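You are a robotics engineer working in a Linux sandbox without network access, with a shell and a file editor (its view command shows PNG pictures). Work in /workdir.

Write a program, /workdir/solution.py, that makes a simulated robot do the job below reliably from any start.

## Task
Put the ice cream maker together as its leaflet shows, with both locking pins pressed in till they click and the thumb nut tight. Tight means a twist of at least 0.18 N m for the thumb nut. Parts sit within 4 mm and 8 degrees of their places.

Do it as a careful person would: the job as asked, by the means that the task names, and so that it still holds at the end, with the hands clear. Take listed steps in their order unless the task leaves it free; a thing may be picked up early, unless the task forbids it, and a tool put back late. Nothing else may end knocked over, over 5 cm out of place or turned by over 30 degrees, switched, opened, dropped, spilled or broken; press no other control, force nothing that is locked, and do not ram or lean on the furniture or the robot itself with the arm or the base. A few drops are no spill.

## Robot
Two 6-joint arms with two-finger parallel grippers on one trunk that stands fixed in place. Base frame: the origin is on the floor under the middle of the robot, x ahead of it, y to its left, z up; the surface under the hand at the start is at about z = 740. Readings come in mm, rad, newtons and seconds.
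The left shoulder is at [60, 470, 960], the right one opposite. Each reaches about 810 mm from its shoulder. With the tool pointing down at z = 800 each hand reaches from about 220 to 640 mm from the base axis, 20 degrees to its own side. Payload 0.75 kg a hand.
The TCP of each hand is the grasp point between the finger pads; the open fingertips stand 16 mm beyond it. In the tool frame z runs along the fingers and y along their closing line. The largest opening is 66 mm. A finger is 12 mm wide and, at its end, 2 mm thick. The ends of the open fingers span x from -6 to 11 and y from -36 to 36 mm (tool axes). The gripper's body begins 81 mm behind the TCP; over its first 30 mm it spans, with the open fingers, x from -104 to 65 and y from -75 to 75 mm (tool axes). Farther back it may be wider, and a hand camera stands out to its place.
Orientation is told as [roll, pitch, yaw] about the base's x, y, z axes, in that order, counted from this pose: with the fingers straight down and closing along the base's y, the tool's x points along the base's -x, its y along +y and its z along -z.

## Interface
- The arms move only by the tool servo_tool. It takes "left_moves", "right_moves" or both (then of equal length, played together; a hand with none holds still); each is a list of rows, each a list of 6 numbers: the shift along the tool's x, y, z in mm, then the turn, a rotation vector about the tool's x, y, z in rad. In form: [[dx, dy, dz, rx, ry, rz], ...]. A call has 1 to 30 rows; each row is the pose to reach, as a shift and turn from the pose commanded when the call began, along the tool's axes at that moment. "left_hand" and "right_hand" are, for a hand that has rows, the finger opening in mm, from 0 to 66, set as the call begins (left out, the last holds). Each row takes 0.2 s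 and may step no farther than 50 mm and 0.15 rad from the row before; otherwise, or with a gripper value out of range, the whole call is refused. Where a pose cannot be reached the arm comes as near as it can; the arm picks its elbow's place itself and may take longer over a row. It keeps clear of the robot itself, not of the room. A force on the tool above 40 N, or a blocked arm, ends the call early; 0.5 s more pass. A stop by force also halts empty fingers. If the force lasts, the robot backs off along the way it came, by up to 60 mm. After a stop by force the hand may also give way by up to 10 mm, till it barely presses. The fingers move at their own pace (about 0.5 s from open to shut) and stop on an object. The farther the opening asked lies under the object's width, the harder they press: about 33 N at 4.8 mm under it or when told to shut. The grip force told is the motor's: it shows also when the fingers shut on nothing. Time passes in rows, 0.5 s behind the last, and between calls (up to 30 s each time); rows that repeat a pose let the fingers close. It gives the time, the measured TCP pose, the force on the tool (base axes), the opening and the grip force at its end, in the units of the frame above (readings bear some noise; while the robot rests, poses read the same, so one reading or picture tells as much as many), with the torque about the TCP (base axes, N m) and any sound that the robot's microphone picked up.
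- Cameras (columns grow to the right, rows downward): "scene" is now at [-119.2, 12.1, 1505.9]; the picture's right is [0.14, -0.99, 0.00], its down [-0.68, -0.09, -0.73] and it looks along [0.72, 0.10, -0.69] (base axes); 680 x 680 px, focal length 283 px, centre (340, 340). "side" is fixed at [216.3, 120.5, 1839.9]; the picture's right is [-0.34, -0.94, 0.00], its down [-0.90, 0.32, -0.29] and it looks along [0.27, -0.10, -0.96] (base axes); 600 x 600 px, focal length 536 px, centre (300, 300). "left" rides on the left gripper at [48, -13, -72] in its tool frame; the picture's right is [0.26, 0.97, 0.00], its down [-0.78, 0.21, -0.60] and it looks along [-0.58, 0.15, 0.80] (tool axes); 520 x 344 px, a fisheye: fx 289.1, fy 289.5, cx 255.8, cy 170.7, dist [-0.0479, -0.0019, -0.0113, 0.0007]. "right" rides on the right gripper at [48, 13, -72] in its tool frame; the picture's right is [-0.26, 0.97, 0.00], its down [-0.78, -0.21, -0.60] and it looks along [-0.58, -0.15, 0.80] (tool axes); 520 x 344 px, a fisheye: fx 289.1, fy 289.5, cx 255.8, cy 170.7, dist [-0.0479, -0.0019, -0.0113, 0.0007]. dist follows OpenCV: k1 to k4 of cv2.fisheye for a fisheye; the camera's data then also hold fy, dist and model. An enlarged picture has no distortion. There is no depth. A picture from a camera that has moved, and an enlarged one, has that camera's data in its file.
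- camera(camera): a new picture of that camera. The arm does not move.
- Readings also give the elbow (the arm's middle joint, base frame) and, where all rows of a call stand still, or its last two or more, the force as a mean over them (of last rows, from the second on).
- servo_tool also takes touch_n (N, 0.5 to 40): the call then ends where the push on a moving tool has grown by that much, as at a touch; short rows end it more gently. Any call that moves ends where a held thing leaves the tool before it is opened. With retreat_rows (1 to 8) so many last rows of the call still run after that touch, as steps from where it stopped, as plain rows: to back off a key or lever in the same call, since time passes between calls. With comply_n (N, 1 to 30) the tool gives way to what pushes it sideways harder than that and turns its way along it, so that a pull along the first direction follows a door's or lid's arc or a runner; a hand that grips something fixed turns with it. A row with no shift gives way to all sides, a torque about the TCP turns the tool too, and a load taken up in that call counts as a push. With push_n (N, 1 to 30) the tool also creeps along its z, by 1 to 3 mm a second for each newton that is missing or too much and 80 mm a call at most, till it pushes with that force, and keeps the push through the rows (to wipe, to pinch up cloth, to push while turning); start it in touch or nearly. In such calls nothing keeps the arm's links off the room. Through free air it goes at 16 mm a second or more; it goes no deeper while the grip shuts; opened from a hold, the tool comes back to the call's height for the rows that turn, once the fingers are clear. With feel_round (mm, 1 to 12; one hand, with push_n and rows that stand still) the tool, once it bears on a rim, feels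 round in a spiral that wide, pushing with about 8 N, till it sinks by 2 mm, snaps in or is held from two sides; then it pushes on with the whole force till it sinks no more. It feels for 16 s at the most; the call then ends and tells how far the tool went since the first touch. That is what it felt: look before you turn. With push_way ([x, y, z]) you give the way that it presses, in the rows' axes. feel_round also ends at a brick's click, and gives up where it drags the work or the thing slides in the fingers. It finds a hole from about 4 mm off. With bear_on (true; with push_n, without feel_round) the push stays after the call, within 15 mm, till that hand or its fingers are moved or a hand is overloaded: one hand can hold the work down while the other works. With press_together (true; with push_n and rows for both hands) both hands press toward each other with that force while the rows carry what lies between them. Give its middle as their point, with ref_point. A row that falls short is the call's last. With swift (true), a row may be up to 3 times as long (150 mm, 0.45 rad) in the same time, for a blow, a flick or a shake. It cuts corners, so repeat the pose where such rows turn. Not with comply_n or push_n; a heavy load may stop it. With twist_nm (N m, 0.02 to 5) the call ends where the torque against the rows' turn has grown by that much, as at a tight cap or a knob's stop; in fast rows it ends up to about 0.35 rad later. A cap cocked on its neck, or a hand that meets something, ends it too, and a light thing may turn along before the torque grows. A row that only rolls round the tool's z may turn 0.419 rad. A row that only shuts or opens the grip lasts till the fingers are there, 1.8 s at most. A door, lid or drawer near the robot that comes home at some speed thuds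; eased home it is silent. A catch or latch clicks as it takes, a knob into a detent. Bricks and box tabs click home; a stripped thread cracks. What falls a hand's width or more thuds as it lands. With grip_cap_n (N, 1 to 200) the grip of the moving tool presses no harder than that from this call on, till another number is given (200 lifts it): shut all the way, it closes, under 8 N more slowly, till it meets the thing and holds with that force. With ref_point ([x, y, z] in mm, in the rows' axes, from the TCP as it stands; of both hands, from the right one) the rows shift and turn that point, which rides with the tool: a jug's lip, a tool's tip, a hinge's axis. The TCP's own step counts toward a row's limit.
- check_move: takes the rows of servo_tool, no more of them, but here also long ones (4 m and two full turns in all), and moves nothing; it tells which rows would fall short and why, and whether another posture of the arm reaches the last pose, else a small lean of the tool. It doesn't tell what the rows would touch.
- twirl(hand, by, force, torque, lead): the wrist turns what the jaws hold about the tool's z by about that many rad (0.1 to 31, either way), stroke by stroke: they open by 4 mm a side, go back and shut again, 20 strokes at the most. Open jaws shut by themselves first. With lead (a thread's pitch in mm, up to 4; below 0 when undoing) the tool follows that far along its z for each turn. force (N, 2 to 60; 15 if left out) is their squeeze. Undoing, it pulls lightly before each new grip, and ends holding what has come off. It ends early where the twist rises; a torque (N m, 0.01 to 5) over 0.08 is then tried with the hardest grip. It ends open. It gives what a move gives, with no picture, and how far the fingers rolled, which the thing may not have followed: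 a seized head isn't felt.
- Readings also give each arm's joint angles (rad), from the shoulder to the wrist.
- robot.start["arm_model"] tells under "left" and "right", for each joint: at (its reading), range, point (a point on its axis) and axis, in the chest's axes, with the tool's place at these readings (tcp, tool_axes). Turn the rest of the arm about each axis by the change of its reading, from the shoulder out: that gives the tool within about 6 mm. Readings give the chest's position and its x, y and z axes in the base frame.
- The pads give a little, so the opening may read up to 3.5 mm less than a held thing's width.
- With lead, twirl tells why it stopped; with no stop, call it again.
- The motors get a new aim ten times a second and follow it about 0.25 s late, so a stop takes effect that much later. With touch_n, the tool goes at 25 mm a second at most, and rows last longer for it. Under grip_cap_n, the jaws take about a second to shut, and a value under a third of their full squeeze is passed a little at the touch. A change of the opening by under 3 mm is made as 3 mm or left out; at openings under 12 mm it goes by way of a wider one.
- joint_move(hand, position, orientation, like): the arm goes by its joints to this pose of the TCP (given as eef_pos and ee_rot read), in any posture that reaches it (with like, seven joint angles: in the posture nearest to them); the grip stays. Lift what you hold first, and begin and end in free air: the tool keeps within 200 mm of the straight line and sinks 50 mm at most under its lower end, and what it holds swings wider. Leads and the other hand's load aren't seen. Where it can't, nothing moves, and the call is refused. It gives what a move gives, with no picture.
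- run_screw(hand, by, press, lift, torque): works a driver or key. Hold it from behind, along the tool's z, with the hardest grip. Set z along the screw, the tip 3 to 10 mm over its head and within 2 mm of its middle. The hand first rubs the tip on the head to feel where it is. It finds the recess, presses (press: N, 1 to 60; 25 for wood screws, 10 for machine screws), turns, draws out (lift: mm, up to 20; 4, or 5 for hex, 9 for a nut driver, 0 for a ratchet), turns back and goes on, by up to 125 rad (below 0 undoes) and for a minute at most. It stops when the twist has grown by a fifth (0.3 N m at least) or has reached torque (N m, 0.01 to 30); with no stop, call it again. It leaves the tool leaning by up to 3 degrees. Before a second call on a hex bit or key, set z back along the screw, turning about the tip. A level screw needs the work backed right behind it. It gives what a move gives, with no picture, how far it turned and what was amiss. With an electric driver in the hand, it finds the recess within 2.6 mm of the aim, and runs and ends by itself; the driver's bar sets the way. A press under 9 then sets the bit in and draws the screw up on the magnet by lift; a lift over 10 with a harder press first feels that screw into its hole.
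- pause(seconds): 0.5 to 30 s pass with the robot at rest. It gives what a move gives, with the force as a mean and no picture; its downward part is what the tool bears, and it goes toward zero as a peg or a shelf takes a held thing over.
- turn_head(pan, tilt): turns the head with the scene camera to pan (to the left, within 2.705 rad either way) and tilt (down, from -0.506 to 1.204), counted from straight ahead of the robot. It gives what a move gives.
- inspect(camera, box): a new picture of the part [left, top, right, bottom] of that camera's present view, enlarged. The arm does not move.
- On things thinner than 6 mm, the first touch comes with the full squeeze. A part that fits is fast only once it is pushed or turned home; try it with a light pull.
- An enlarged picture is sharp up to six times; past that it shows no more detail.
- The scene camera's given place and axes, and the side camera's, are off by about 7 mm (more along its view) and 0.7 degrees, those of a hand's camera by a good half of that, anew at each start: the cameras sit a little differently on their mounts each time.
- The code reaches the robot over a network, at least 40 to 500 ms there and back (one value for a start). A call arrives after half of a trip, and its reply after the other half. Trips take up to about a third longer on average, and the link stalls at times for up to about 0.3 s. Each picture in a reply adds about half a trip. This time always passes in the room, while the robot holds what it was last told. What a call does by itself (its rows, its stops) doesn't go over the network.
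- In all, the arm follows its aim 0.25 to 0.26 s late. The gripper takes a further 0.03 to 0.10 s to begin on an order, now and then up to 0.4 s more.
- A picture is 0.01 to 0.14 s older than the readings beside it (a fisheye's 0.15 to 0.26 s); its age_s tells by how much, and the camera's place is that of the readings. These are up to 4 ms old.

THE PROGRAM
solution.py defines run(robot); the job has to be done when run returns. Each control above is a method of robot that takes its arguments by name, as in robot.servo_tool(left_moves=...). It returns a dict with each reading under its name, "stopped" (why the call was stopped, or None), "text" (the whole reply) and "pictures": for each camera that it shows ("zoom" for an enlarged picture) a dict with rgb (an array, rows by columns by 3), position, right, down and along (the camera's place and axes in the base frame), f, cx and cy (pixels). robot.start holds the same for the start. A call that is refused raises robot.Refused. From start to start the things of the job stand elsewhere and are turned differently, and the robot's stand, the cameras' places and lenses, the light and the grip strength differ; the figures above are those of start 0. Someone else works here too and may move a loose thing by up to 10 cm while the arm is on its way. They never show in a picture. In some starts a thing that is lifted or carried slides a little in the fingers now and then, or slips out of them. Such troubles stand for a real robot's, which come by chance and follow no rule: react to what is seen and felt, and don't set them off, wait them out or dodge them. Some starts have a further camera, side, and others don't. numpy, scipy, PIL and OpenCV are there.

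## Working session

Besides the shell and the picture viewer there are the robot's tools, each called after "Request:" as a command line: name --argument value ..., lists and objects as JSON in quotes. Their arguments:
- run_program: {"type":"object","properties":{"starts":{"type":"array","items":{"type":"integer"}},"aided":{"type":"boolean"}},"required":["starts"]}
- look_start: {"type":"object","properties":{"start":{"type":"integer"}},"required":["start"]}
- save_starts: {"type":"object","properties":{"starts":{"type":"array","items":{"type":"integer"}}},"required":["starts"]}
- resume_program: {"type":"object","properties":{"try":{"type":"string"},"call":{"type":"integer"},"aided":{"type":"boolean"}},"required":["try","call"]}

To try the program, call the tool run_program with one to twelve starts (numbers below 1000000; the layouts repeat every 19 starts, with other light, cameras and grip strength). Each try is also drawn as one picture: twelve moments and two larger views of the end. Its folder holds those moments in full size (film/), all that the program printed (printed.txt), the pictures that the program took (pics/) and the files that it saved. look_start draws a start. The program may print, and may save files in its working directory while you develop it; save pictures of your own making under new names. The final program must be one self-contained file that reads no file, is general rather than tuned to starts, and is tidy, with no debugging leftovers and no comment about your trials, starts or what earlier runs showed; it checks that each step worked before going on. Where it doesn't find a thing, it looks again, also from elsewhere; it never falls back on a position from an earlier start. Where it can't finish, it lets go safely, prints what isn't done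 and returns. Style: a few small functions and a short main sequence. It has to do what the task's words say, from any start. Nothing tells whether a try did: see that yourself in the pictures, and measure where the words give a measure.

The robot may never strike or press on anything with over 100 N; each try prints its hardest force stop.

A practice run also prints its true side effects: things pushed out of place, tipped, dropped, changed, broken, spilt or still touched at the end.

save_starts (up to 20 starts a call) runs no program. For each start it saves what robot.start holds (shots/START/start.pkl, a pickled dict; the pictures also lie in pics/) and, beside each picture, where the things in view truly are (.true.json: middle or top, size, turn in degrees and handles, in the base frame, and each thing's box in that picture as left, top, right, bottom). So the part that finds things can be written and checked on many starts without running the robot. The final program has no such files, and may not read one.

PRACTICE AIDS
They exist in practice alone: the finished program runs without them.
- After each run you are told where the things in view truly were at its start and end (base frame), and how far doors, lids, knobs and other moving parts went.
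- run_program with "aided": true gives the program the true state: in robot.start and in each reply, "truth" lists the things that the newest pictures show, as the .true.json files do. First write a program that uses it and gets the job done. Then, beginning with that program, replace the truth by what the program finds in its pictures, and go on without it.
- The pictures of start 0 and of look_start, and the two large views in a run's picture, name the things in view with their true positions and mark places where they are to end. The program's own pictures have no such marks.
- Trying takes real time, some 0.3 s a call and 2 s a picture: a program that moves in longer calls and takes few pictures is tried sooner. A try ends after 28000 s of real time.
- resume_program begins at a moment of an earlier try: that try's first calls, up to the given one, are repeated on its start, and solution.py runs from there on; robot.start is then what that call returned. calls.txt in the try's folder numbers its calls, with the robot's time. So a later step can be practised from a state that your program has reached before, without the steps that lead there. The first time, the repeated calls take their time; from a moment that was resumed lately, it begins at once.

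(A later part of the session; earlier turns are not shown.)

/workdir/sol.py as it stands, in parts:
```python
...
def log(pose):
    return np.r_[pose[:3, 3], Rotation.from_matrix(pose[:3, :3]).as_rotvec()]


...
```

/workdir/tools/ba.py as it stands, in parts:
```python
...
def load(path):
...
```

```bash
cd /workdir && d=$(ls -d runs/0* | tail -1); echo $d; grep " S \|heard\|Trouble" $d/log.txt | cut -c1-140
```

```text
runs/034_start133
[14 1407 113] S held ['ice cream tub', 'ice pack', 'cream can', 'cream can lid', 'cross bar', 'hand crank', 'locking pin', 'thumb nut', 'cre
[26 1434 245] S stroke 0 twist 0.04 z 938.2 ['ice cream tub', 'ice pack', 'cream can', 'cream can lid', 'cross bar', 'hand crank', 'locking 
[29 1438 282] S open ['ice cream tub', 'ice pack', 'cream can', 'cream can lid', 'cross bar', 'hand crank', 'locking pin', 'thumb nut', 'cre
[37 1457 407] S stroke 1 twist 0.00 z 936.7 ['ice cream tub', 'ice pack', 'cream can', 'cream can lid', 'cross bar', 'hand crank', 'locking 
[40 1462 442] S open ['ice cream tub', 'ice pack', 'cream can', 'cream can lid', 'cross bar', 'hand crank', 'locking pin', 'thumb nut', 'cre
[47 1479 561] S stroke 2 twist 0.09 z 937.3 ['ice cream tub', 'ice pack', 'cream can', 'cream can lid', 'cross bar', 'hand crank', 'locking 
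[50 1484 604] S open ['ice cream tub', 'ice pack', 'cream can', 'cream can lid', 'cross bar', 'hand crank', 'locking pin', 'thumb nut', 'cre
[57 1501 736] S stroke 3 twist 0.08 z 936.6 ['ice cream tub', 'ice pack', 'cream can', 'cream can lid', 'cross bar', 'hand crank', 'locking 
[60 1506 786] S open ['ice cream tub', 'ice pack', 'cream can', 'cream can lid', 'cross bar', 'hand crank', 'locking pin', 'thumb nut', 'cre
[68 1524 968] S stroke 4 twist 0.05 z 937.7 ['ice cream tub', 'ice pack', 'cream can', 'cream can lid', 'cross bar', 'hand crank', 'locking 
[71 1529 1014] S open ['ice cream tub', 'ice pack', 'cream can', 'cream can lid', 'cross bar', 'hand crank', 'locking pin', 'thumb nut', 'cr
[86 1557 1300] S at 2.4 twist 0.02 z 937.1 w 25.4 ['ice cream tub', 'ice pack', 'cream can', 'cream can lid', 'cross bar', 'hand crank', 'lo
[89 1562 1332] S open ['ice cream tub', 'ice pack', 'cream can', 'cream can lid', 'cross bar', 'hand crank', 'locking pin', 'thumb nut', 'cr
[103 1588 1529] S at 0.9 twist 0.11 z 937.6 w 25.1 ['ice cream tub', 'ice pack', 'cream can', 'cream can lid', 'cross bar', 'hand crank', 'l
[108 1596 1611] S at 2.9 twist 0.08 z 936.8 w 25.1 ['ice cream tub', 'ice pack', 'cream can', 'cream can lid', 'cross bar', 'hand crank', 'l
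[111 1601 1652] S open ['ice cream tub', 'ice pack', 'cream can', 'cream can lid', 'cross bar', 'hand crank', 'locking pin', 'thumb nut', 'c
[119 1617 1776] S at -1.1 twist 0.10 z 939.3 w 25.7 ['ice cream tub', 'ice pack', 'cream can', 'cream can lid', 'cross bar', 'hand crank', '
[121 1619 1809] S at -0.6 twist 0.15 z 939.2 w 25.4 ['ice cream tub', 'ice pack', 'cream can', 'cream can lid', 'cross bar', 'hand crank', '
[123 1622 1836] S at -0.5 twist 0.15 z 939.1 w 25.4 ['ice cream tub', 'ice pack', 'cream can', 'cream can lid', 'cross bar', 'hand crank', '
[125 1624 1863] S at -0.3 twist 0.20 z 939.1 w 25.4 ['ice cream tub', 'ice pack', 'cream can', 'cream can lid', 'cross bar', 'hand crank', '
[127 1626 1889] S at -0.2 twist 0.21 z 939.0 w 25.4 ['ice cream tub', 'ice pack', 'cream can', 'cream can lid', 'cross bar', 'hand crank', '
[129 1628 1915] S at -0.0 twist 0.21 z 939.0 w 25.4 ['ice cream tub', 'ice pack', 'cream can', 'cream can lid', 'cross bar', 'hand crank', '
[131 1630 1943] S at 0.1 twist 0.26 z 938.9 w 25.4 ['ice cream tub', 'ice pack', 'cream can', 'cream can lid', 'cross bar', 'hand crank', 'l
[133 1633 1966] S at 0.3 twist 0.29 z 938.9 w 25.4 ['ice cream tub', 'ice pack', 'cream can', 'cream can lid', 'cross bar', 'hand crank', 'l
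[135 1635 1991] S at 0.4 twist 0.29 z 938.9 w 25.4 ['ice cream tub', 'ice pack', 'cream can', 'cream can lid', 'cross bar', 'hand crank', 'l
[138 1640 2036] S open ['ice cream tub', 'ice pack', 'cream can', 'cream can lid', 'cross bar', 'hand crank', 'locking pin', 'thumb nut', 'c
[146 1654 2133] S at -2.5 twist 0.31 z 941.3 w 26.1 ['ice cream tub', 'ice pack', 'cream can', 'cream can lid', 'cross bar', 'hand crank', '
[148 1657 2163] S at -2.3 twist 0.34 z 941.2 w 26.1 ['ice cream tub', 'ice pack', 'cream can', 'cream can lid', 'cross bar', 'hand crank', '
[150 1659 2194] S at -2.2 twist 0.34 z 941.1 w 26.4 ['ice cream tub', 'ice pack', 'cream can', 'cream can lid', 'cross bar', 'hand crank', '
[152 1661 2223] S at -2.0 twist 0.28 z 940.8 w 26.1 ['ice cream tub', 'ice pack', 'cream can', 'cream can lid', 'cross bar', 'hand crank', '
[154 1664 2255] S at -1.9 twist 0.13 z 939.9 w 25.4 ['ice cream tub', 'ice pack', 'cream can', 'cream can lid', 'cross bar', 'hand crank', '
[156 1666 2291] S at -1.7 twist 0.33 z 939.7 w 25.4 ['ice cream tub', 'ice pack', 'cream can', 'cream can lid', 'cross bar', 'hand crank', '
[158 1668 2328] S at -1.6 twist 0.41 z 939.8 w 25.4 ['ice cream tub', 'ice pack', 'cream can', 'cream can lid', 'cross bar', 'hand crank', '
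[160 1670 2370] S at -1.4 twist 0.46 z 939.7 w 25.4 ['ice cream tub', 'ice pack', 'cream can', 'cream can lid', 'cross bar', 'hand crank', '
[163 1675 2431] S open ['ice cream tub', 'ice pack', 'cream can', 'cream can lid', 'cross bar', 'hand crank', 'locking pin', 'thumb nut', 'c
[168 1683 2527] S at -2.5 twist 0.41 z 940.1 w 26.1 ['ice cream tub', 'ice pack', 'cream can', 'cream can lid', 'cross bar', 'hand crank', '
[170 1685 2560] S at -2.3 twist 0.37 z 939.6 w 26.4 ['ice cream tub', 'ice pack', 'cream can', 'cream can lid', 'cross bar', 'hand crank', '
[172 1687 2589] S at -2.2 twist 0.22 z 939.0 w 26.1 ['ice cream tub', 'ice pack', 'cream can', 'cream can lid', 'cross bar', 'hand crank', '
[174 1689 2619] S at -2.0 twist 0.21 z 937.9 w 25.4 ['ice cream tub', 'ice pack', 'cream can', 'cream can lid', 'cross bar', 'hand crank', '
[176 1692 2658] S at -1.9 twist 0.41 z 937.6 w 25.4 ['ice cream tub', 'ice pack', 'cream can', 'cream can lid', 'cross bar', 'hand crank', '
[178 1694 2699] S at -1.7 twist 0.49 z 937.6 w 25.4 ['ice cream tub', 'ice pack', 'cream can', 'cream can lid', 'cross bar', 'hand crank', '
[181 1698 2753] S open ['ice cream tub', 'ice pack', 'cream can', 'cream can lid', 'cross bar', 'hand crank', 'locking pin', 'thumb nut', 'c
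[191 1714 2874] S at -2.5 twist 0.12 z 938.8 w 25.1 ['ice cream tub', 'ice pack', 'cream can', 'cream can lid', 'cross bar', 'hand crank', '
[193 1716 2907] S at -2.3 twist 0.51 z 937.7 w 25.1 ['ice cream tub', 'ice pack', 'cream can', 'cream can lid', 'cross bar', 'hand crank', '
[196 1722 2952] S open ['ice cream tub', 'ice pack', 'cream can', 'cream can lid', 'cross bar', 'hand crank', 'locking pin', 'thumb nut', 'c
[202 1730 3031] S at -2.3 twist 0.44 z 937.2 w 25.1 ['ice cream tub', 'ice pack', 'cream can', 'cream can lid', 'cross bar', 'hand crank', '
[205 1735 3082] S open ['ice cream tub', 'ice pack', 'cream can', 'cream can lid', 'cross bar', 'hand crank', 'locking pin', 'thumb nut', 'c
[209 1743 3133] S end ['ice cream tub', 'ice pack', 'cream can', 'cream can lid', 'cross bar', 'hand crank', 'locking pin', 'thumb nut', 'cr
```

```bash
cd /workdir && uptime && python3 - <<'E'
import pickle,re
st,rec=pickle.load(open('runs/034_start133/rec.pkl','rb'))
S={int(l[1:].split()[0]):l.split(' S ')[1].split(" ['")[0] for l in open('runs/034_start133/log.txt') if ' S ' in l}
for i,(k,kw,r) in enumerate(rec):
    if k=='inspect':
        T={t['name']:t for t in r['truth']}
        g=lambda n,f='yaw':T[n][f] if n in T else None
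        print(i+1,S.get(i+1,kw['camera']).strip()[:44].ljust(44),'nut',g('thumb nut'),'crank',g('hand crank'),g('hand crank','tilt'),'dasher',g('dasher'),'can',g('cream can'))
E
```

```text
 05:44:13 up  3:17,  0 users,  load average: 0.00, 0.00, 0.00
4 right                                        nut 85.0 crank 177.0 7 dasher None can 92.0
6 right                                        nut 85.0 crank 177.0 7 dasher None can 92.0
12 left                                         nut 85.0 crank 177.0 7 dasher -3.0 can 92.0
13 scene                                        nut 85.0 crank 177.0 7 dasher None can 92.0
14 held                                         nut 85.0 crank 177.0 7 dasher None can 92.0
26 stroke 0 twist 0.04 z 938.2                  nut 149.0 crank 176.0 6 dasher None can 92.0
29 open                                         nut 149.0 crank 175.0 7 dasher None can 92.0
37 stroke 1 twist 0.00 z 936.7                  nut -147.0 crank 174.0 7 dasher None can 92.0
40 open                                         nut -147.0 crank 175.0 7 dasher None can 92.0
47 stroke 2 twist 0.09 z 937.3                  nut -84.0 crank 175.0 7 dasher None can 92.0
50 open                                         nut -84.0 crank 175.0 7 dasher None can 92.0
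57 stroke 3 twist 0.08 z 936.6                  nut -26.0 crank 174.0 7 dasher None can 91.0
60 open                                         nut -26.0 crank 175.0 7 dasher None can 91.0
68 stroke 4 twist 0.05 z 937.7                  nut 41.0 crank 174.0 6 dasher None can 91.0
71 open                                         nut 41.0 crank 175.0 6 dasher None can 91.0
86 at 2.4 twist 0.02 z 937.1 w 25.4             nut 122.0 crank 175.0 4 dasher None can 91.0
89 open                                         nut 122.0 crank 175.0 4 dasher None can 91.0
103 at 0.9 twist 0.11 z 937.6 w 25.1             nut -76.0 crank 175.0 2 dasher None can 91.0
108 at 2.9 twist 0.08 z 936.8 w 25.1             nut 169.0 crank 175.0 1 dasher None can 91.0
111 open                                         nut 169.0 crank 175.0 1 dasher None can 91.0
119 at -1.1 twist 0.10 z 939.3 w 25.7            nut 81.0 crank 174.0 0 dasher None can 90.0
121 at -0.6 twist 0.15 z 939.2 w 25.4            nut 53.0 crank 173.0 0 dasher None can 90.0
123 at -0.5 twist 0.15 z 939.1 w 25.4            nut 44.0 crank 173.0 0 dasher None can 90.0
125 at -0.3 twist 0.20 z 939.1 w 25.4            nut 35.0 crank 173.0 0 dasher None can 90.0
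127 at -0.2 twist 0.21 z 939.0 w 25.4            nut 27.0 crank 173.0 0 dasher None can 90.0
129 at -0.0 twist 0.21 z 939.0 w 25.4            nut 18.0 crank 172.0 0 dasher None can 90.0
131 at 0.1 twist 0.26 z 938.9 w 25.4             nut 10.0 crank 172.0 0 dasher None can 90.0
133 at 0.3 twist 0.29 z 938.9 w 25.4             nut 1.0 crank 172.0 0 dasher None can 90.0
135 at 0.4 twist 0.29 z 938.9 w 25.4             nut -7.0 crank 172.0 0 dasher None can 90.0
138 open                                         nut -6.0 crank 173.0 0 dasher None can 90.0
146 at -2.5 twist 0.31 z 941.3 w 26.1            nut -13.0 crank 172.0 0 dasher None can 90.0
148 at -2.3 twist 0.34 z 941.2 w 26.1            nut -22.0 crank 172.0 0 dasher None can 90.0
150 at -2.2 twist 0.34 z 941.1 w 26.4            nut -29.0 crank 172.0 0 dasher None can 89.0
152 at -2.0 twist 0.28 z 940.8 w 26.1            nut -30.0 crank 171.0 0 dasher None can 89.0
154 at -1.9 twist 0.13 z 939.9 w 25.4            nut -29.0 crank 172.0 0 dasher None can 89.0
156 at -1.7 twist 0.33 z 939.7 w 25.4            nut -33.0 crank 171.0 0 dasher None can 89.0
158 at -1.6 twist 0.41 z 939.8 w 25.4            nut -41.0 crank 171.0 0 dasher None can 89.0
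160 at -1.4 twist 0.46 z 939.7 w 25.4            nut -49.0 crank 170.0 0 dasher None can 89.0
163 open                                         nut -49.0 crank 171.0 0 dasher None can 89.0
168 at -2.5 twist 0.41 z 940.1 w 26.1            nut -54.0 crank 170.0 0 dasher None can 89.0
170 at -2.3 twist 0.37 z 939.6 w 26.4            nut -55.0 crank 170.0 0 dasher None can 89.0
172 at -2.2 twist 0.22 z 939.0 w 26.1            nut -55.0 crank 170.0 0 dasher None can 89.0
174 at -2.0 twist 0.21 z 937.9 w 25.4            nut -55.0 crank 170.0 0 dasher None can 89.0
176 at -1.9 twist 0.41 z 937.6 w 25.4            nut -59.0 crank 170.0 0 dasher None can 89.0
178 at -1.7 twist 0.49 z 937.6 w 25.4            nut -66.0 crank 169.0 0 dasher None can 89.0
181 open                                         nut -64.0 crank 172.0 0 dasher None can 89.0
191 at -2.5 twist 0.12 z 938.8 w 25.1            nut -63.0 crank 173.0 0 dasher None can 89.0
193 at -2.3 twist 0.51 z 937.7 w 25.1            nut -69.0 crank 170.0 1 dasher None can 89.0
196 open                                         nut -67.0 crank 172.0 0 dasher None can 89.0
202 at -2.3 twist 0.44 z 937.2 w 25.1            nut -70.0 crank 170.0 0 dasher None can 89.0
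205 open                                         nut -69.0 crank 172.0 0 dasher None can 89.0
209 end                                          nut -69.0 crank 172.0 0 dasher None can 89.0
```

```bash
cd /workdir && wc -l src/*.py && cat src/h_job.py
```

```text
   94 src/a_geometry.py
  194 src/b_shapes.py
  170 src/c_pictures.py
   86 src/d_belief.py
  217 src/e_arm.py
  310 src/f_bench.py
  243 src/g_steps.py
  426 src/h_job.py
 1740 total
# ---------------------------------------------------------------- fetching

STOCK = {PACK_TRAY: [BAR, PACK, PACK, PACK, PACK, NUT, PIN, PIN], CAN_TRAY: [CAN, LID, CRANK, DASHER]}
AWKWARD = 7


def region(y_from, y_to):
    return [[x, y, z] for x, z in ((210, TABLE), (680, TABLE), (680, TABLE + 150)) for y in (y_from, y_to)]


def search(bench, shape, places):
    """Looks for a thing round each of these places in turn, from several sides."""
    for place in places:
        arm = bench.nearest_arm(shift(*place))
        bench.make_way(None)
        views = [bench.look(bench.scene, around(place, 190))]
        for heading in (-1.2, 0.8, -0.2):
            views.append(bench.survey(arm, place, heading * arm.side, 330))
            part = len(views) > 2 and bench.find(shape, views)
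            if part:
                return part
    raise Trouble(f"no {NAMES[shape]} is to be seen")


def likely_places(bench, shape):
    """Where a part was seen last, its tray, and all round that."""
    tray, = bench.loose(*[tray for tray in STOCK if shape in STOCK[tray]])
    places = [tray.pose[:3, 3] + [x, y, 0] for x, y in ((0, 0), (-150, 0), (120, 0), (0, 170), (0, -170))]
    return [bench.last_seen[shape]] + places if shape in bench.last_seen else places


def spare_places(bench, arm, part):
    """Poses with room round them in which to put a part down on a tray; a pin's head points to the shoulder."""
    tray = min(bench.loose(*STOCK), key=lambda tray: apart(tray.pose, arm.shoulder))
    spots = tray.pose @ np.array([shift(x, y, TRAY_FLOOR) for x in range(-90, 91, 15) for y in range(-90, 91, 15)])
    rooms = bench.clearance(spots, np.vstack([ring(radius, 12, 20) for radius in (12, 26, 40)]), 0, part)
    spot = spots[np.argmin(tightness(rooms / 2) + abs(apart(spots, arm.shoulder) - 400) / 300)]
    poses = turn(Z, circle(8))
    if part.shape is PIN:
        headings = np.arctan2(*(arm.shoulder - spot)[[Y, X], 3]) + np.array([[-0.9], [0], [0.9]])
        poses = (turn(Z, headings) @ turn(Y, np.pi / 2) @ ROUND[::2]).reshape(-1, 4, 4)
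    poses = poses @ shift(*-part.shape.middle)
    return shift(*spot[:3, 3] - [0, 0, at(poses[0], part.shape.skin)[:, Z].min()]) @ poses


def put_aside(bench, arm, goal):
    job = Insertion(bench, arm, arm.load, bench.tub, goal)
    bench.travel(arm, job.hand_at(45))
    arm.go(job.hand_at(20))
    job.sink(-4, 4)
    let_go(arm, None)
    bench.lay(job.part, goal)


def lift(bench, arm):
    """Raises what the hand holds clear of what stands round it."""
    lowest = at(arm.load.pose, arm.load.shape.skin)[:, Z].min()
    over_tub = apart(arm.load.pose, bench.tub.pose) < 115
    arm.go(shift(z=max(10, TABLE + (205 if over_tub else 55) - lowest)) @ arm.hand.pose, learn=0.8)


def bed_of(bench, pin):
    """If a pin lies in a rack, its pose there with its point down in the far corner; else None."""
    beds = bench.loose(PACK_TRAY)[0].pose @ RACKS[:, None] @ ENDS @ shift(23.3, 0, 3.9) @ turn(Y, -77 * DEG)
    for bed in beds.reshape(-1, 4, 4):
        if norm(at(bed - pin.pose, [0, 0, 34])) < 15 and bed[:3, Z] @ pin.pose[:3, Z] > 0.7:
            return bed


def fish_out(bench, arm, pin):
    """Takes a pin from a rack by the faces of its head, after a fingertip has raked it off the rack's end."""
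    tray, bed = bench.loose(PACK_TRAY)[0], bed_of(bench, pin)
    bench.forget(pin)
    pin.put(bed, None, np.zeros(6))
    plan = cheapest([Plan(bench, arm, pin, spare_places(bench, arm, pin), 40, RACK_PICKS)])
    bench.make_way(arm)
    bench.travel(arm, shift(z=50) @ plan.hand_at(0), plan.grasp.opening)
    pin.put(arm.hand.pose @ inv(plan.grasp.pose), arm.hand, np.zeros(6))
    job = Insertion(bench, arm, pin, tray, bed)
    for rake in (6, 0):
        arm.go(job.hand_at(20), learn=rake / 15)
        if bench.watch([arm.camera], [tray], around(at(tray.pose @ job.seat, PIN.middle), 45))[0] < GOOD_FIT:
            raise Trouble("the tray is not where it was")
        job.aim(10, 0.7)
        job.sink(-4, 4)
        arm.go(shift(*-rake * bed[:3, Z]) @ job.hand_at(job.height - 2), 3, learn=0)
    clasp(plan)
    bench.parts.append(pin)
    return plan


def fetch(bench, shape, goals, rise):
    """Takes up a part of this shape, first laying it better if need be. Gives the arm and the goal that suits the hold."""
    for attempt in range(6):
        parts = bench.loose(shape) or [search(bench, shape, likely_places(bench, shape))]
        direct = min((Plan(bench, bench.nearest_arm(part.pose), part, goals, rise) for part in parts), key=lambda plan: plan.cost)
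        plan, arm, part = direct, direct.arm, direct.part
        if shape is PIN and bed_of(bench, part) is not None:
            plan = fish_out(bench, arm, part)
        else:
            if direct.cost > AWKWARD:
                aside = Plan(bench, arm, part, spare_places(bench, arm, part), 40, GRASPS[shape] + PIN_PICKS * (shape is PIN))
                plan = aside if aside.cost + 1 + attempt < direct.cost else direct
            if not stand_off(bench, cheapest([plan])) and attempt < 2:
                continue
            take(bench, plan)
        lift(bench, arm)
        if plan is direct:
            return arm, plan.goal
        put_aside(bench, arm, plan.goal)
    raise Trouble(f"the {NAMES[shape]} could not be taken")


# ---------------------------------------------------------------- the job

ELBOW_ROOM = 60
CAN_FLOOR = FLOOR + 4
PIN_DEPTH = 15
NUT_SEAT = 161
NUT_LEAD = 1
SWING = 2.6
SNUG, TIGHT, FIRM = 0.1, 0.22, 0.28
MOST_TROUBLES = 20


def look_over(bench, tray, shapes):
    """Finds parts of these shapes afresh, looking on and round a tray from several sides."""
    arm, middle = bench.nearest_arm(tray.pose), tray.pose[:3, 3]
    bench.parts = [part for part in bench.parts if part not in bench.loose(*shapes)]
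    bench.make_way(arm)
    views = [bench.survey(arm, middle + [ahead, 0, 20], heading * arm.side, 370)
             for heading, ahead in ((-1.4, -60), (1.0, 0), (0.4, 150), (-0.4, 100))]
    bench.park(arm)
    views.append(bench.look(bench.scene, region(middle[Y] - 200, middle[Y] + 200)))
    bench.track(views[-1], tray)
    for shape in shapes:
        bench.find(shape, views)
    bench.square_up(tray, views)


def take_stock(bench):
    """Finds the tub, the trays and the parts, and on the way learns the errors of arms and cameras."""
    bench.parts.clear()
    for arm in bench.arms:
        arm.reset()
    view = bench.look(bench.scene, region(-180, 200))
    tub = bench.find(TUB, [view]) or search(bench, TUB, [np.array([450, y, TABLE]) for y in (60, -60, 250, -250)])
    for arm, (shape, contents) in zip(bench.arms, STOCK.items()):
        beside = tub.pose[Y, 3] + arm.side * np.array([90, 280, 480])
        view = bench.look(bench.scene, region(*beside[::2]))
        over_tub = bench.survey(arm, at(tub.pose, [0, 0, 70]), -0.8 * arm.side, 300)
        for finger in arm.fingers:
            bench.track(over_tub, finger)
        tray = bench.find(shape, [view]) or search(bench, shape, [np.array([450, y, TABLE]) for y in beside[1:]])
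        look_over(bench, tray, contents)


def draw_near(bench):
    """Slides the tub by a bracket to where both hands reach over it and it crowds no small part."""
    tub = bench.tub
    ends = np.array([shift(x, y) for x in range(300, 400, 15) for y in range(-90, 91, 15)])
    ends = np.r_[[tub.pose], ends @ shift(*-tub.pose[:2, 3]) @ tub.pose]
    skin = TUB.skin[(TUB.skin[:, Z] > 5) & (norm(TUB.skin[:, :2], axis=1) > 85)]
    costs = np.max([apart(ends, arm.shoulder) for arm in bench.arms], 0) / 20
    for part in bench.loose(PIN, NUT, LID, CRANK):
        gaps = norm((at(ends, skin) - at(part.pose, part.shape.middle))[..., :2], axis=-1).min(1)
        costs += np.maximum(0, ELBOW_ROOM - gaps) / 8 * (apart(part.pose, tub.pose) > 80)
    if costs[0] < costs.min() + 1.5:
        return
    costs[1:] += [1 + tightness(bench.clearance(line(tub.pose, end, 15)[1:] @ shift(z=5), skin, 0, tub).min(initial=25) / 3)
                  for end in ends[1:]]
    if costs.argmin():
        plan = cheapest(Plan(bench, arm, tub, ends[[costs.argmin()]], 0) for arm in bench.arms)
        stand_off(bench, plan)
        take(bench, plan)
        plan.arm.go(plan.goal @ inv(tub.local), 8, learn=0)
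        let_go(plan.arm, None)
        bench.lay(tub, tub.pose)
        if bench.watch([plan.arm.camera, bench.scene], [tub], at(tub.pose, TUB.skin))[0] < GOOD_FIT:
            raise Trouble("the tub has not come along")


def start_insertion(bench, shape, base, seats, height):
    arm, goal = fetch(bench, shape, base.pose @ seats.reshape(-1, 4, 4), height)
    job = Insertion(bench, arm, arm.load, base, goal)
    job.hover(height)
    return job


def vacant(bench, shape, base, seats):
    """Those seats on a base that no part of this shape has taken."""
    return np.array([seat for seat in seats if all(apart(part.pose, base.pose @ seat) > 40 for part in bench.fitted(shape))])


def fit_can(bench):
    job = start_insertion(bench, CAN, bench.tub, shift(z=FLOOR) @ ROUND, 135)
    job.enter(71, 2.5)
    job.enter(29.5, 1)
    job.settle()


def fit_pack(bench):
    pockets = vacant(bench, PACK, bench.tub, shift(z=FLOOR) @ POCKETS)
    job = start_insertion(bench, PACK, bench.tub, pockets[:, None] @ ENDS, 135)
    job.enter(71, 1.2, 8)
    job.settle()


def fit_dasher(bench):
    job = start_insertion(bench, DASHER, bench.tub, shift(z=CAN_FLOOR) @ ENDS, 135)
    job.enter(111, 0.8)
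    job.enter(26.5, 1)
    job.settle()


def over_shaft(bench, shape, seats, plays):
    """Threads a part over the dasher's shaft; from then on it aims for its seat on the tub."""
    tub, dasher = bench.tub, bench.fitted(DASHER)[0]
    arm, goal = fetch(bench, shape, tub.pose @ seats, 210 - seats[0, Z, 3])
    seat = inv(tub.pose) @ goal
    level = seat[Z, 3] - CAN_FLOOR
    job = Insertion(bench, arm, arm.load, dasher, shift(*at(dasher.pose, [0, 0, level]) - goal[:3, 3]) @ goal)
    job.hover(190 - level)
    for gate, play in zip((171, 159.4, 149.4), plays):
        job.enter(gate - level, play)
    return Insertion(bench, arm, arm.load, tub, tub.pose @ seat)


def fit_lid(bench):
    job = over_shaft(bench, LID, shift(z=FLOOR + 109) @ ROUND, (2, 1, 0.8))
    job.enter(5.5, 0.7, 3.5)
    job.settle()


def fit_bar(bench):
    job = over_shaft(bench, BAR, shift(z=SEAT) @ ENDS, (2, 0.8, 0.6))
    job.enter(7.7, 0.8)
    job.settle()


def home_of(bench, pin):
    """A pin's pose when it is pressed into the bracket that it is nearest to."""
    local = inv(bench.tub.pose) @ pin.pose
    return bench.tub.pose @ shift(np.sign(local[X, 3]) * HOLE_X, 0, SEAT - PIN_DEPTH) @ turn(Z, heading_of(local))


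def set_pin(bench):
    """Puts a pin through a hole of the bar, and with that draws the bar's hole over the bracket's."""
    bar, = bench.fitted(BAR)
    holes = vacant(bench, PIN, bar, ENDS @ shift(HOLE_X, 0, -PIN_DEPTH))
    job = start_insertion(bench, PIN, bar, holes[:, None] @ ROUND, 50)
    for arm in bench.arms:
        arm.clicked = False
    job.enter(PIN_DEPTH + 11.7, 0.8)
    job = Insertion(bench, job.arm, job.part, bench.tub, home_of(bench, job.part))
    job.enter(PIN_DEPTH, 0.8, 4.3)
    job.settle(proud=9)


def press_home(bench, pin):
    """Presses a pin in with the edge of the shut fingertips, till it clicks or is seen to be down."""
    plan = cheapest(Plan(bench, arm, pin, home_of(bench, pin)[None], 0, PRESSES) for arm in bench.arms)
    arm, top = plan.arm, np.array([0, 0, PIN.high[Z]])
    job = Insertion(bench, arm, pin, bench.tub, plan.goal)
    bench.make_way(arm)
    for _ in range(3):
        bench.travel(arm, shift(z=35) @ bench.tub.pose @ job.seat @ plan.grasp.pose, 0)
        job.look()
        if job.height < 2:
            return
        home = bench.tub.pose @ job.seat
        for height, learn in ((8, 0.4), (8, 0.4), (3, 0), (3, 0), (-1, 0)):
            arm.go(shift(*at(pin.pose, top) - at(home, top - [0, 0, height])) @ home @ plan.grasp.pose, 6, learn=learn)
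        arm.press(home @ plan.grasp.pose, at(inv(plan.grasp.pose), top))
        arm.go(shift(z=25) @ home @ plan.grasp.pose, learn=0)
        if arm.clicked:
            return pin.put(home, bench.tub, spread(0.5, 1))
    pin.attach(None)
    raise Trouble("a locking pin does not click")


def fit_pin(bench):
    if not bench.fitted(PIN):
        look_over(bench, *bench.loose(PACK_TRAY), [NUT, PIN, PIN])
    if len(bench.fitted(PIN)) == len(bench.locked):
        set_pin(bench)
    pin, = [pin for pin in bench.fitted(PIN) if pin not in bench.locked]
    if not any(arm.clicked for arm in bench.arms):
        press_home(bench, pin)
    bench.locked.append(pin)


def fit_crank(bench):
    """Sets the crank on the shaft's square, along the bar and with its handle towards the right arm."""
    dasher = bench.fitted(DASHER)[0]
    seats = [seat for seat in shift(z=149.4) @ SQUARE if abs((dasher.local @ seat)[X, X]) > 0.7]
    job = start_insertion(bench, CRANK, dasher, min(seats, key=lambda seat: (dasher.pose @ seat)[:2, X] @ [0.64, 0.77]), 45)
    job.enter(21.6, 1.2)
    job.enter(10, 0.5)
    job.settle()


def hold_crank(bench, arm):
    """Sets the fingers loosely round the crank's handle, so that it cannot turn."""
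    crank, = bench.fitted(CRANK)
    fork = cheapest([Plan(bench, arm, crank, crank.pose[None], 0, FORKS)])
    stand_off(bench, fork)
    close_in(bench, fork)
    arm.grip(fork.grasp.width + 2)


def over_nut(job, height=0):
    """The hand's pose at the start of a stroke, with the fingertips well clear of the crank."""
    joints = np.r_[job.arm.joints_for(job.base.pose @ job.seat @ shift(z=21.5 + height) @ DOWN)[:5], -SWING]
    return job.arm.chain(joints + job.arm.error(joints))[-1] @ job.arm.hand.local


def stroke(arm, free, friction):
    """Turns the nut at once by the angle that surely runs free, then step by step. Gives the highest twist."""
    arm.grip(0)
    if abs(arm.opening - 26) > 3:
        raise Trouble("the thumb nut is not between the fingers")
    twists = [arm.roll(min(free - SWING, SWING)) - friction if free > 0.5 else 0]
    while arm.command[5] < SWING - 0.2 and max(twists) < FIRM and sum(twist > SNUG for twist in twists) < 8:
        twists.append(arm.roll(arm.command[5] + (0.4 if twists[-1] < SNUG else 0.07)) - friction)
    arm.grip(35)
    return max(twists)


def ease_crank(job):
    pass


def tighten(bench, nut):
    """Screws the nut down till two strokes have met the twist that is asked for."""
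    arm, holder = bench.arms
    hold_crank(bench, holder)
    job = Insertion(bench, arm, nut, nut.parent, nut.parent.pose @ shift(z=NUT_SEAT))
    bench.travel(arm, over_nut(job, 50), 35)
    job.look()
    friction = np.mean([arm.roll(angle - SWING) for angle in (0.4, 0.8, 1.2, 1.6)])
    free, twists = (job.height - 2.5) * 2 * np.pi / NUT_LEAD, []
    arm.roll(-SWING)
    for height in (25, 12, 5):
        arm.go(over_nut(job, height), 8, learn=0.7)
    while len(twists) < 14 and sum(twist > TIGHT for twist in twists) < 2:
        arm.roll(-SWING)
        arm.home_in(over_nut(job))
        twists.append(stroke(arm, free - 2 * SWING * len(twists), friction))
    ease_crank(job)
    arm.go(arm.hand.pose @ shift(z=-STAND_OFF))
    withdraw(holder)
    nut.put(job.base.pose @ job.seat, job.base, spread([0.5, 0.5, 2], 1))
    job.look()
    if max(twists) < TIGHT or job.height > 2:
        raise Trouble("the thumb nut is not tight")
    bench.locked.append(nut)


def fit_nut(bench):
    if bench.fitted(NUT):
        return tighten(bench, *bench.fitted(NUT))
    job = start_insertion(bench, NUT, *bench.fitted(DASHER), shift(z=NUT_SEAT) @ ROUND, 60)
    job.enter(10, 0.5, 3.5)
    job.settle(proud=5)


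def free_hand(bench, arm):
    """Puts down what the hand still holds, and takes it out of the way."""
    if arm.load and arm.load is not bench.tub and arm.grip(0) and arm.opening > 1:
        lift(bench, arm)
        places = spare_places(bench, arm, arm.load)
        hold = Grasp(inv(arm.load.local), arm.opening, 5, 0)
        put_aside(bench, arm, Plan(bench, arm, arm.load, places, 40, [hold]).goal)
    elif arm.load:
        part = arm.load
        let_go(arm, None)
        bench.lay(part, part.pose) if part is bench.tub else bench.forget(part)
    elif bench.clearance(arm.hand.pose[None], *gripper_points(arm.opening))[0] < 15:
        withdraw(arm)
    bench.park(arm)
    arm.reset()


def recover(bench):
    """Frees both hands, and finds the tub and the trays anew if they were moved."""
    for arm in bench.arms:
        for _ in range(3):
            with contextlib.suppress(Trouble):
                free_hand(bench, arm)
                break
    for thing in bench.loose(*ON_TABLE):
        bench.relocate(thing)


LEAFLET = [(CAN, 1, fit_can), (PACK, 4, fit_pack), (DASHER, 1, fit_dasher), (LID, 1, fit_lid), (BAR, 1, fit_bar),
           (PIN, 2, fit_pin), (CRANK, 1, fit_crank), (NUT, 1, fit_nut)]


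def undone(bench):
    """The leaflet's steps that are still to do, by the name of their part."""
    def done(shape):
        return sum(part in bench.locked or shape not in (PIN, NUT) for part in bench.fitted(shape))
    return {NAMES[shape]: step for shape, count, step in LEAFLET if done(shape) < count}


def assemble(bench):
    if len(bench.loose(*ON_TABLE)) < len(ON_TABLE):
        take_stock(bench)
    while undone(bench):
        draw_near(bench)
        step, *_ = undone(bench).values()
        step(bench)
    bench.make_way(None)


def run(robot):
    bench = Bench(robot)
    for _ in range(MOST_TROUBLES):
        try:
            return assemble(bench)
        except Trouble as trouble:
            print("Trying again:", trouble)
            recover(bench)
    if undone(bench):
        print("Not fitted:", ", ".join(undone(bench)))
```

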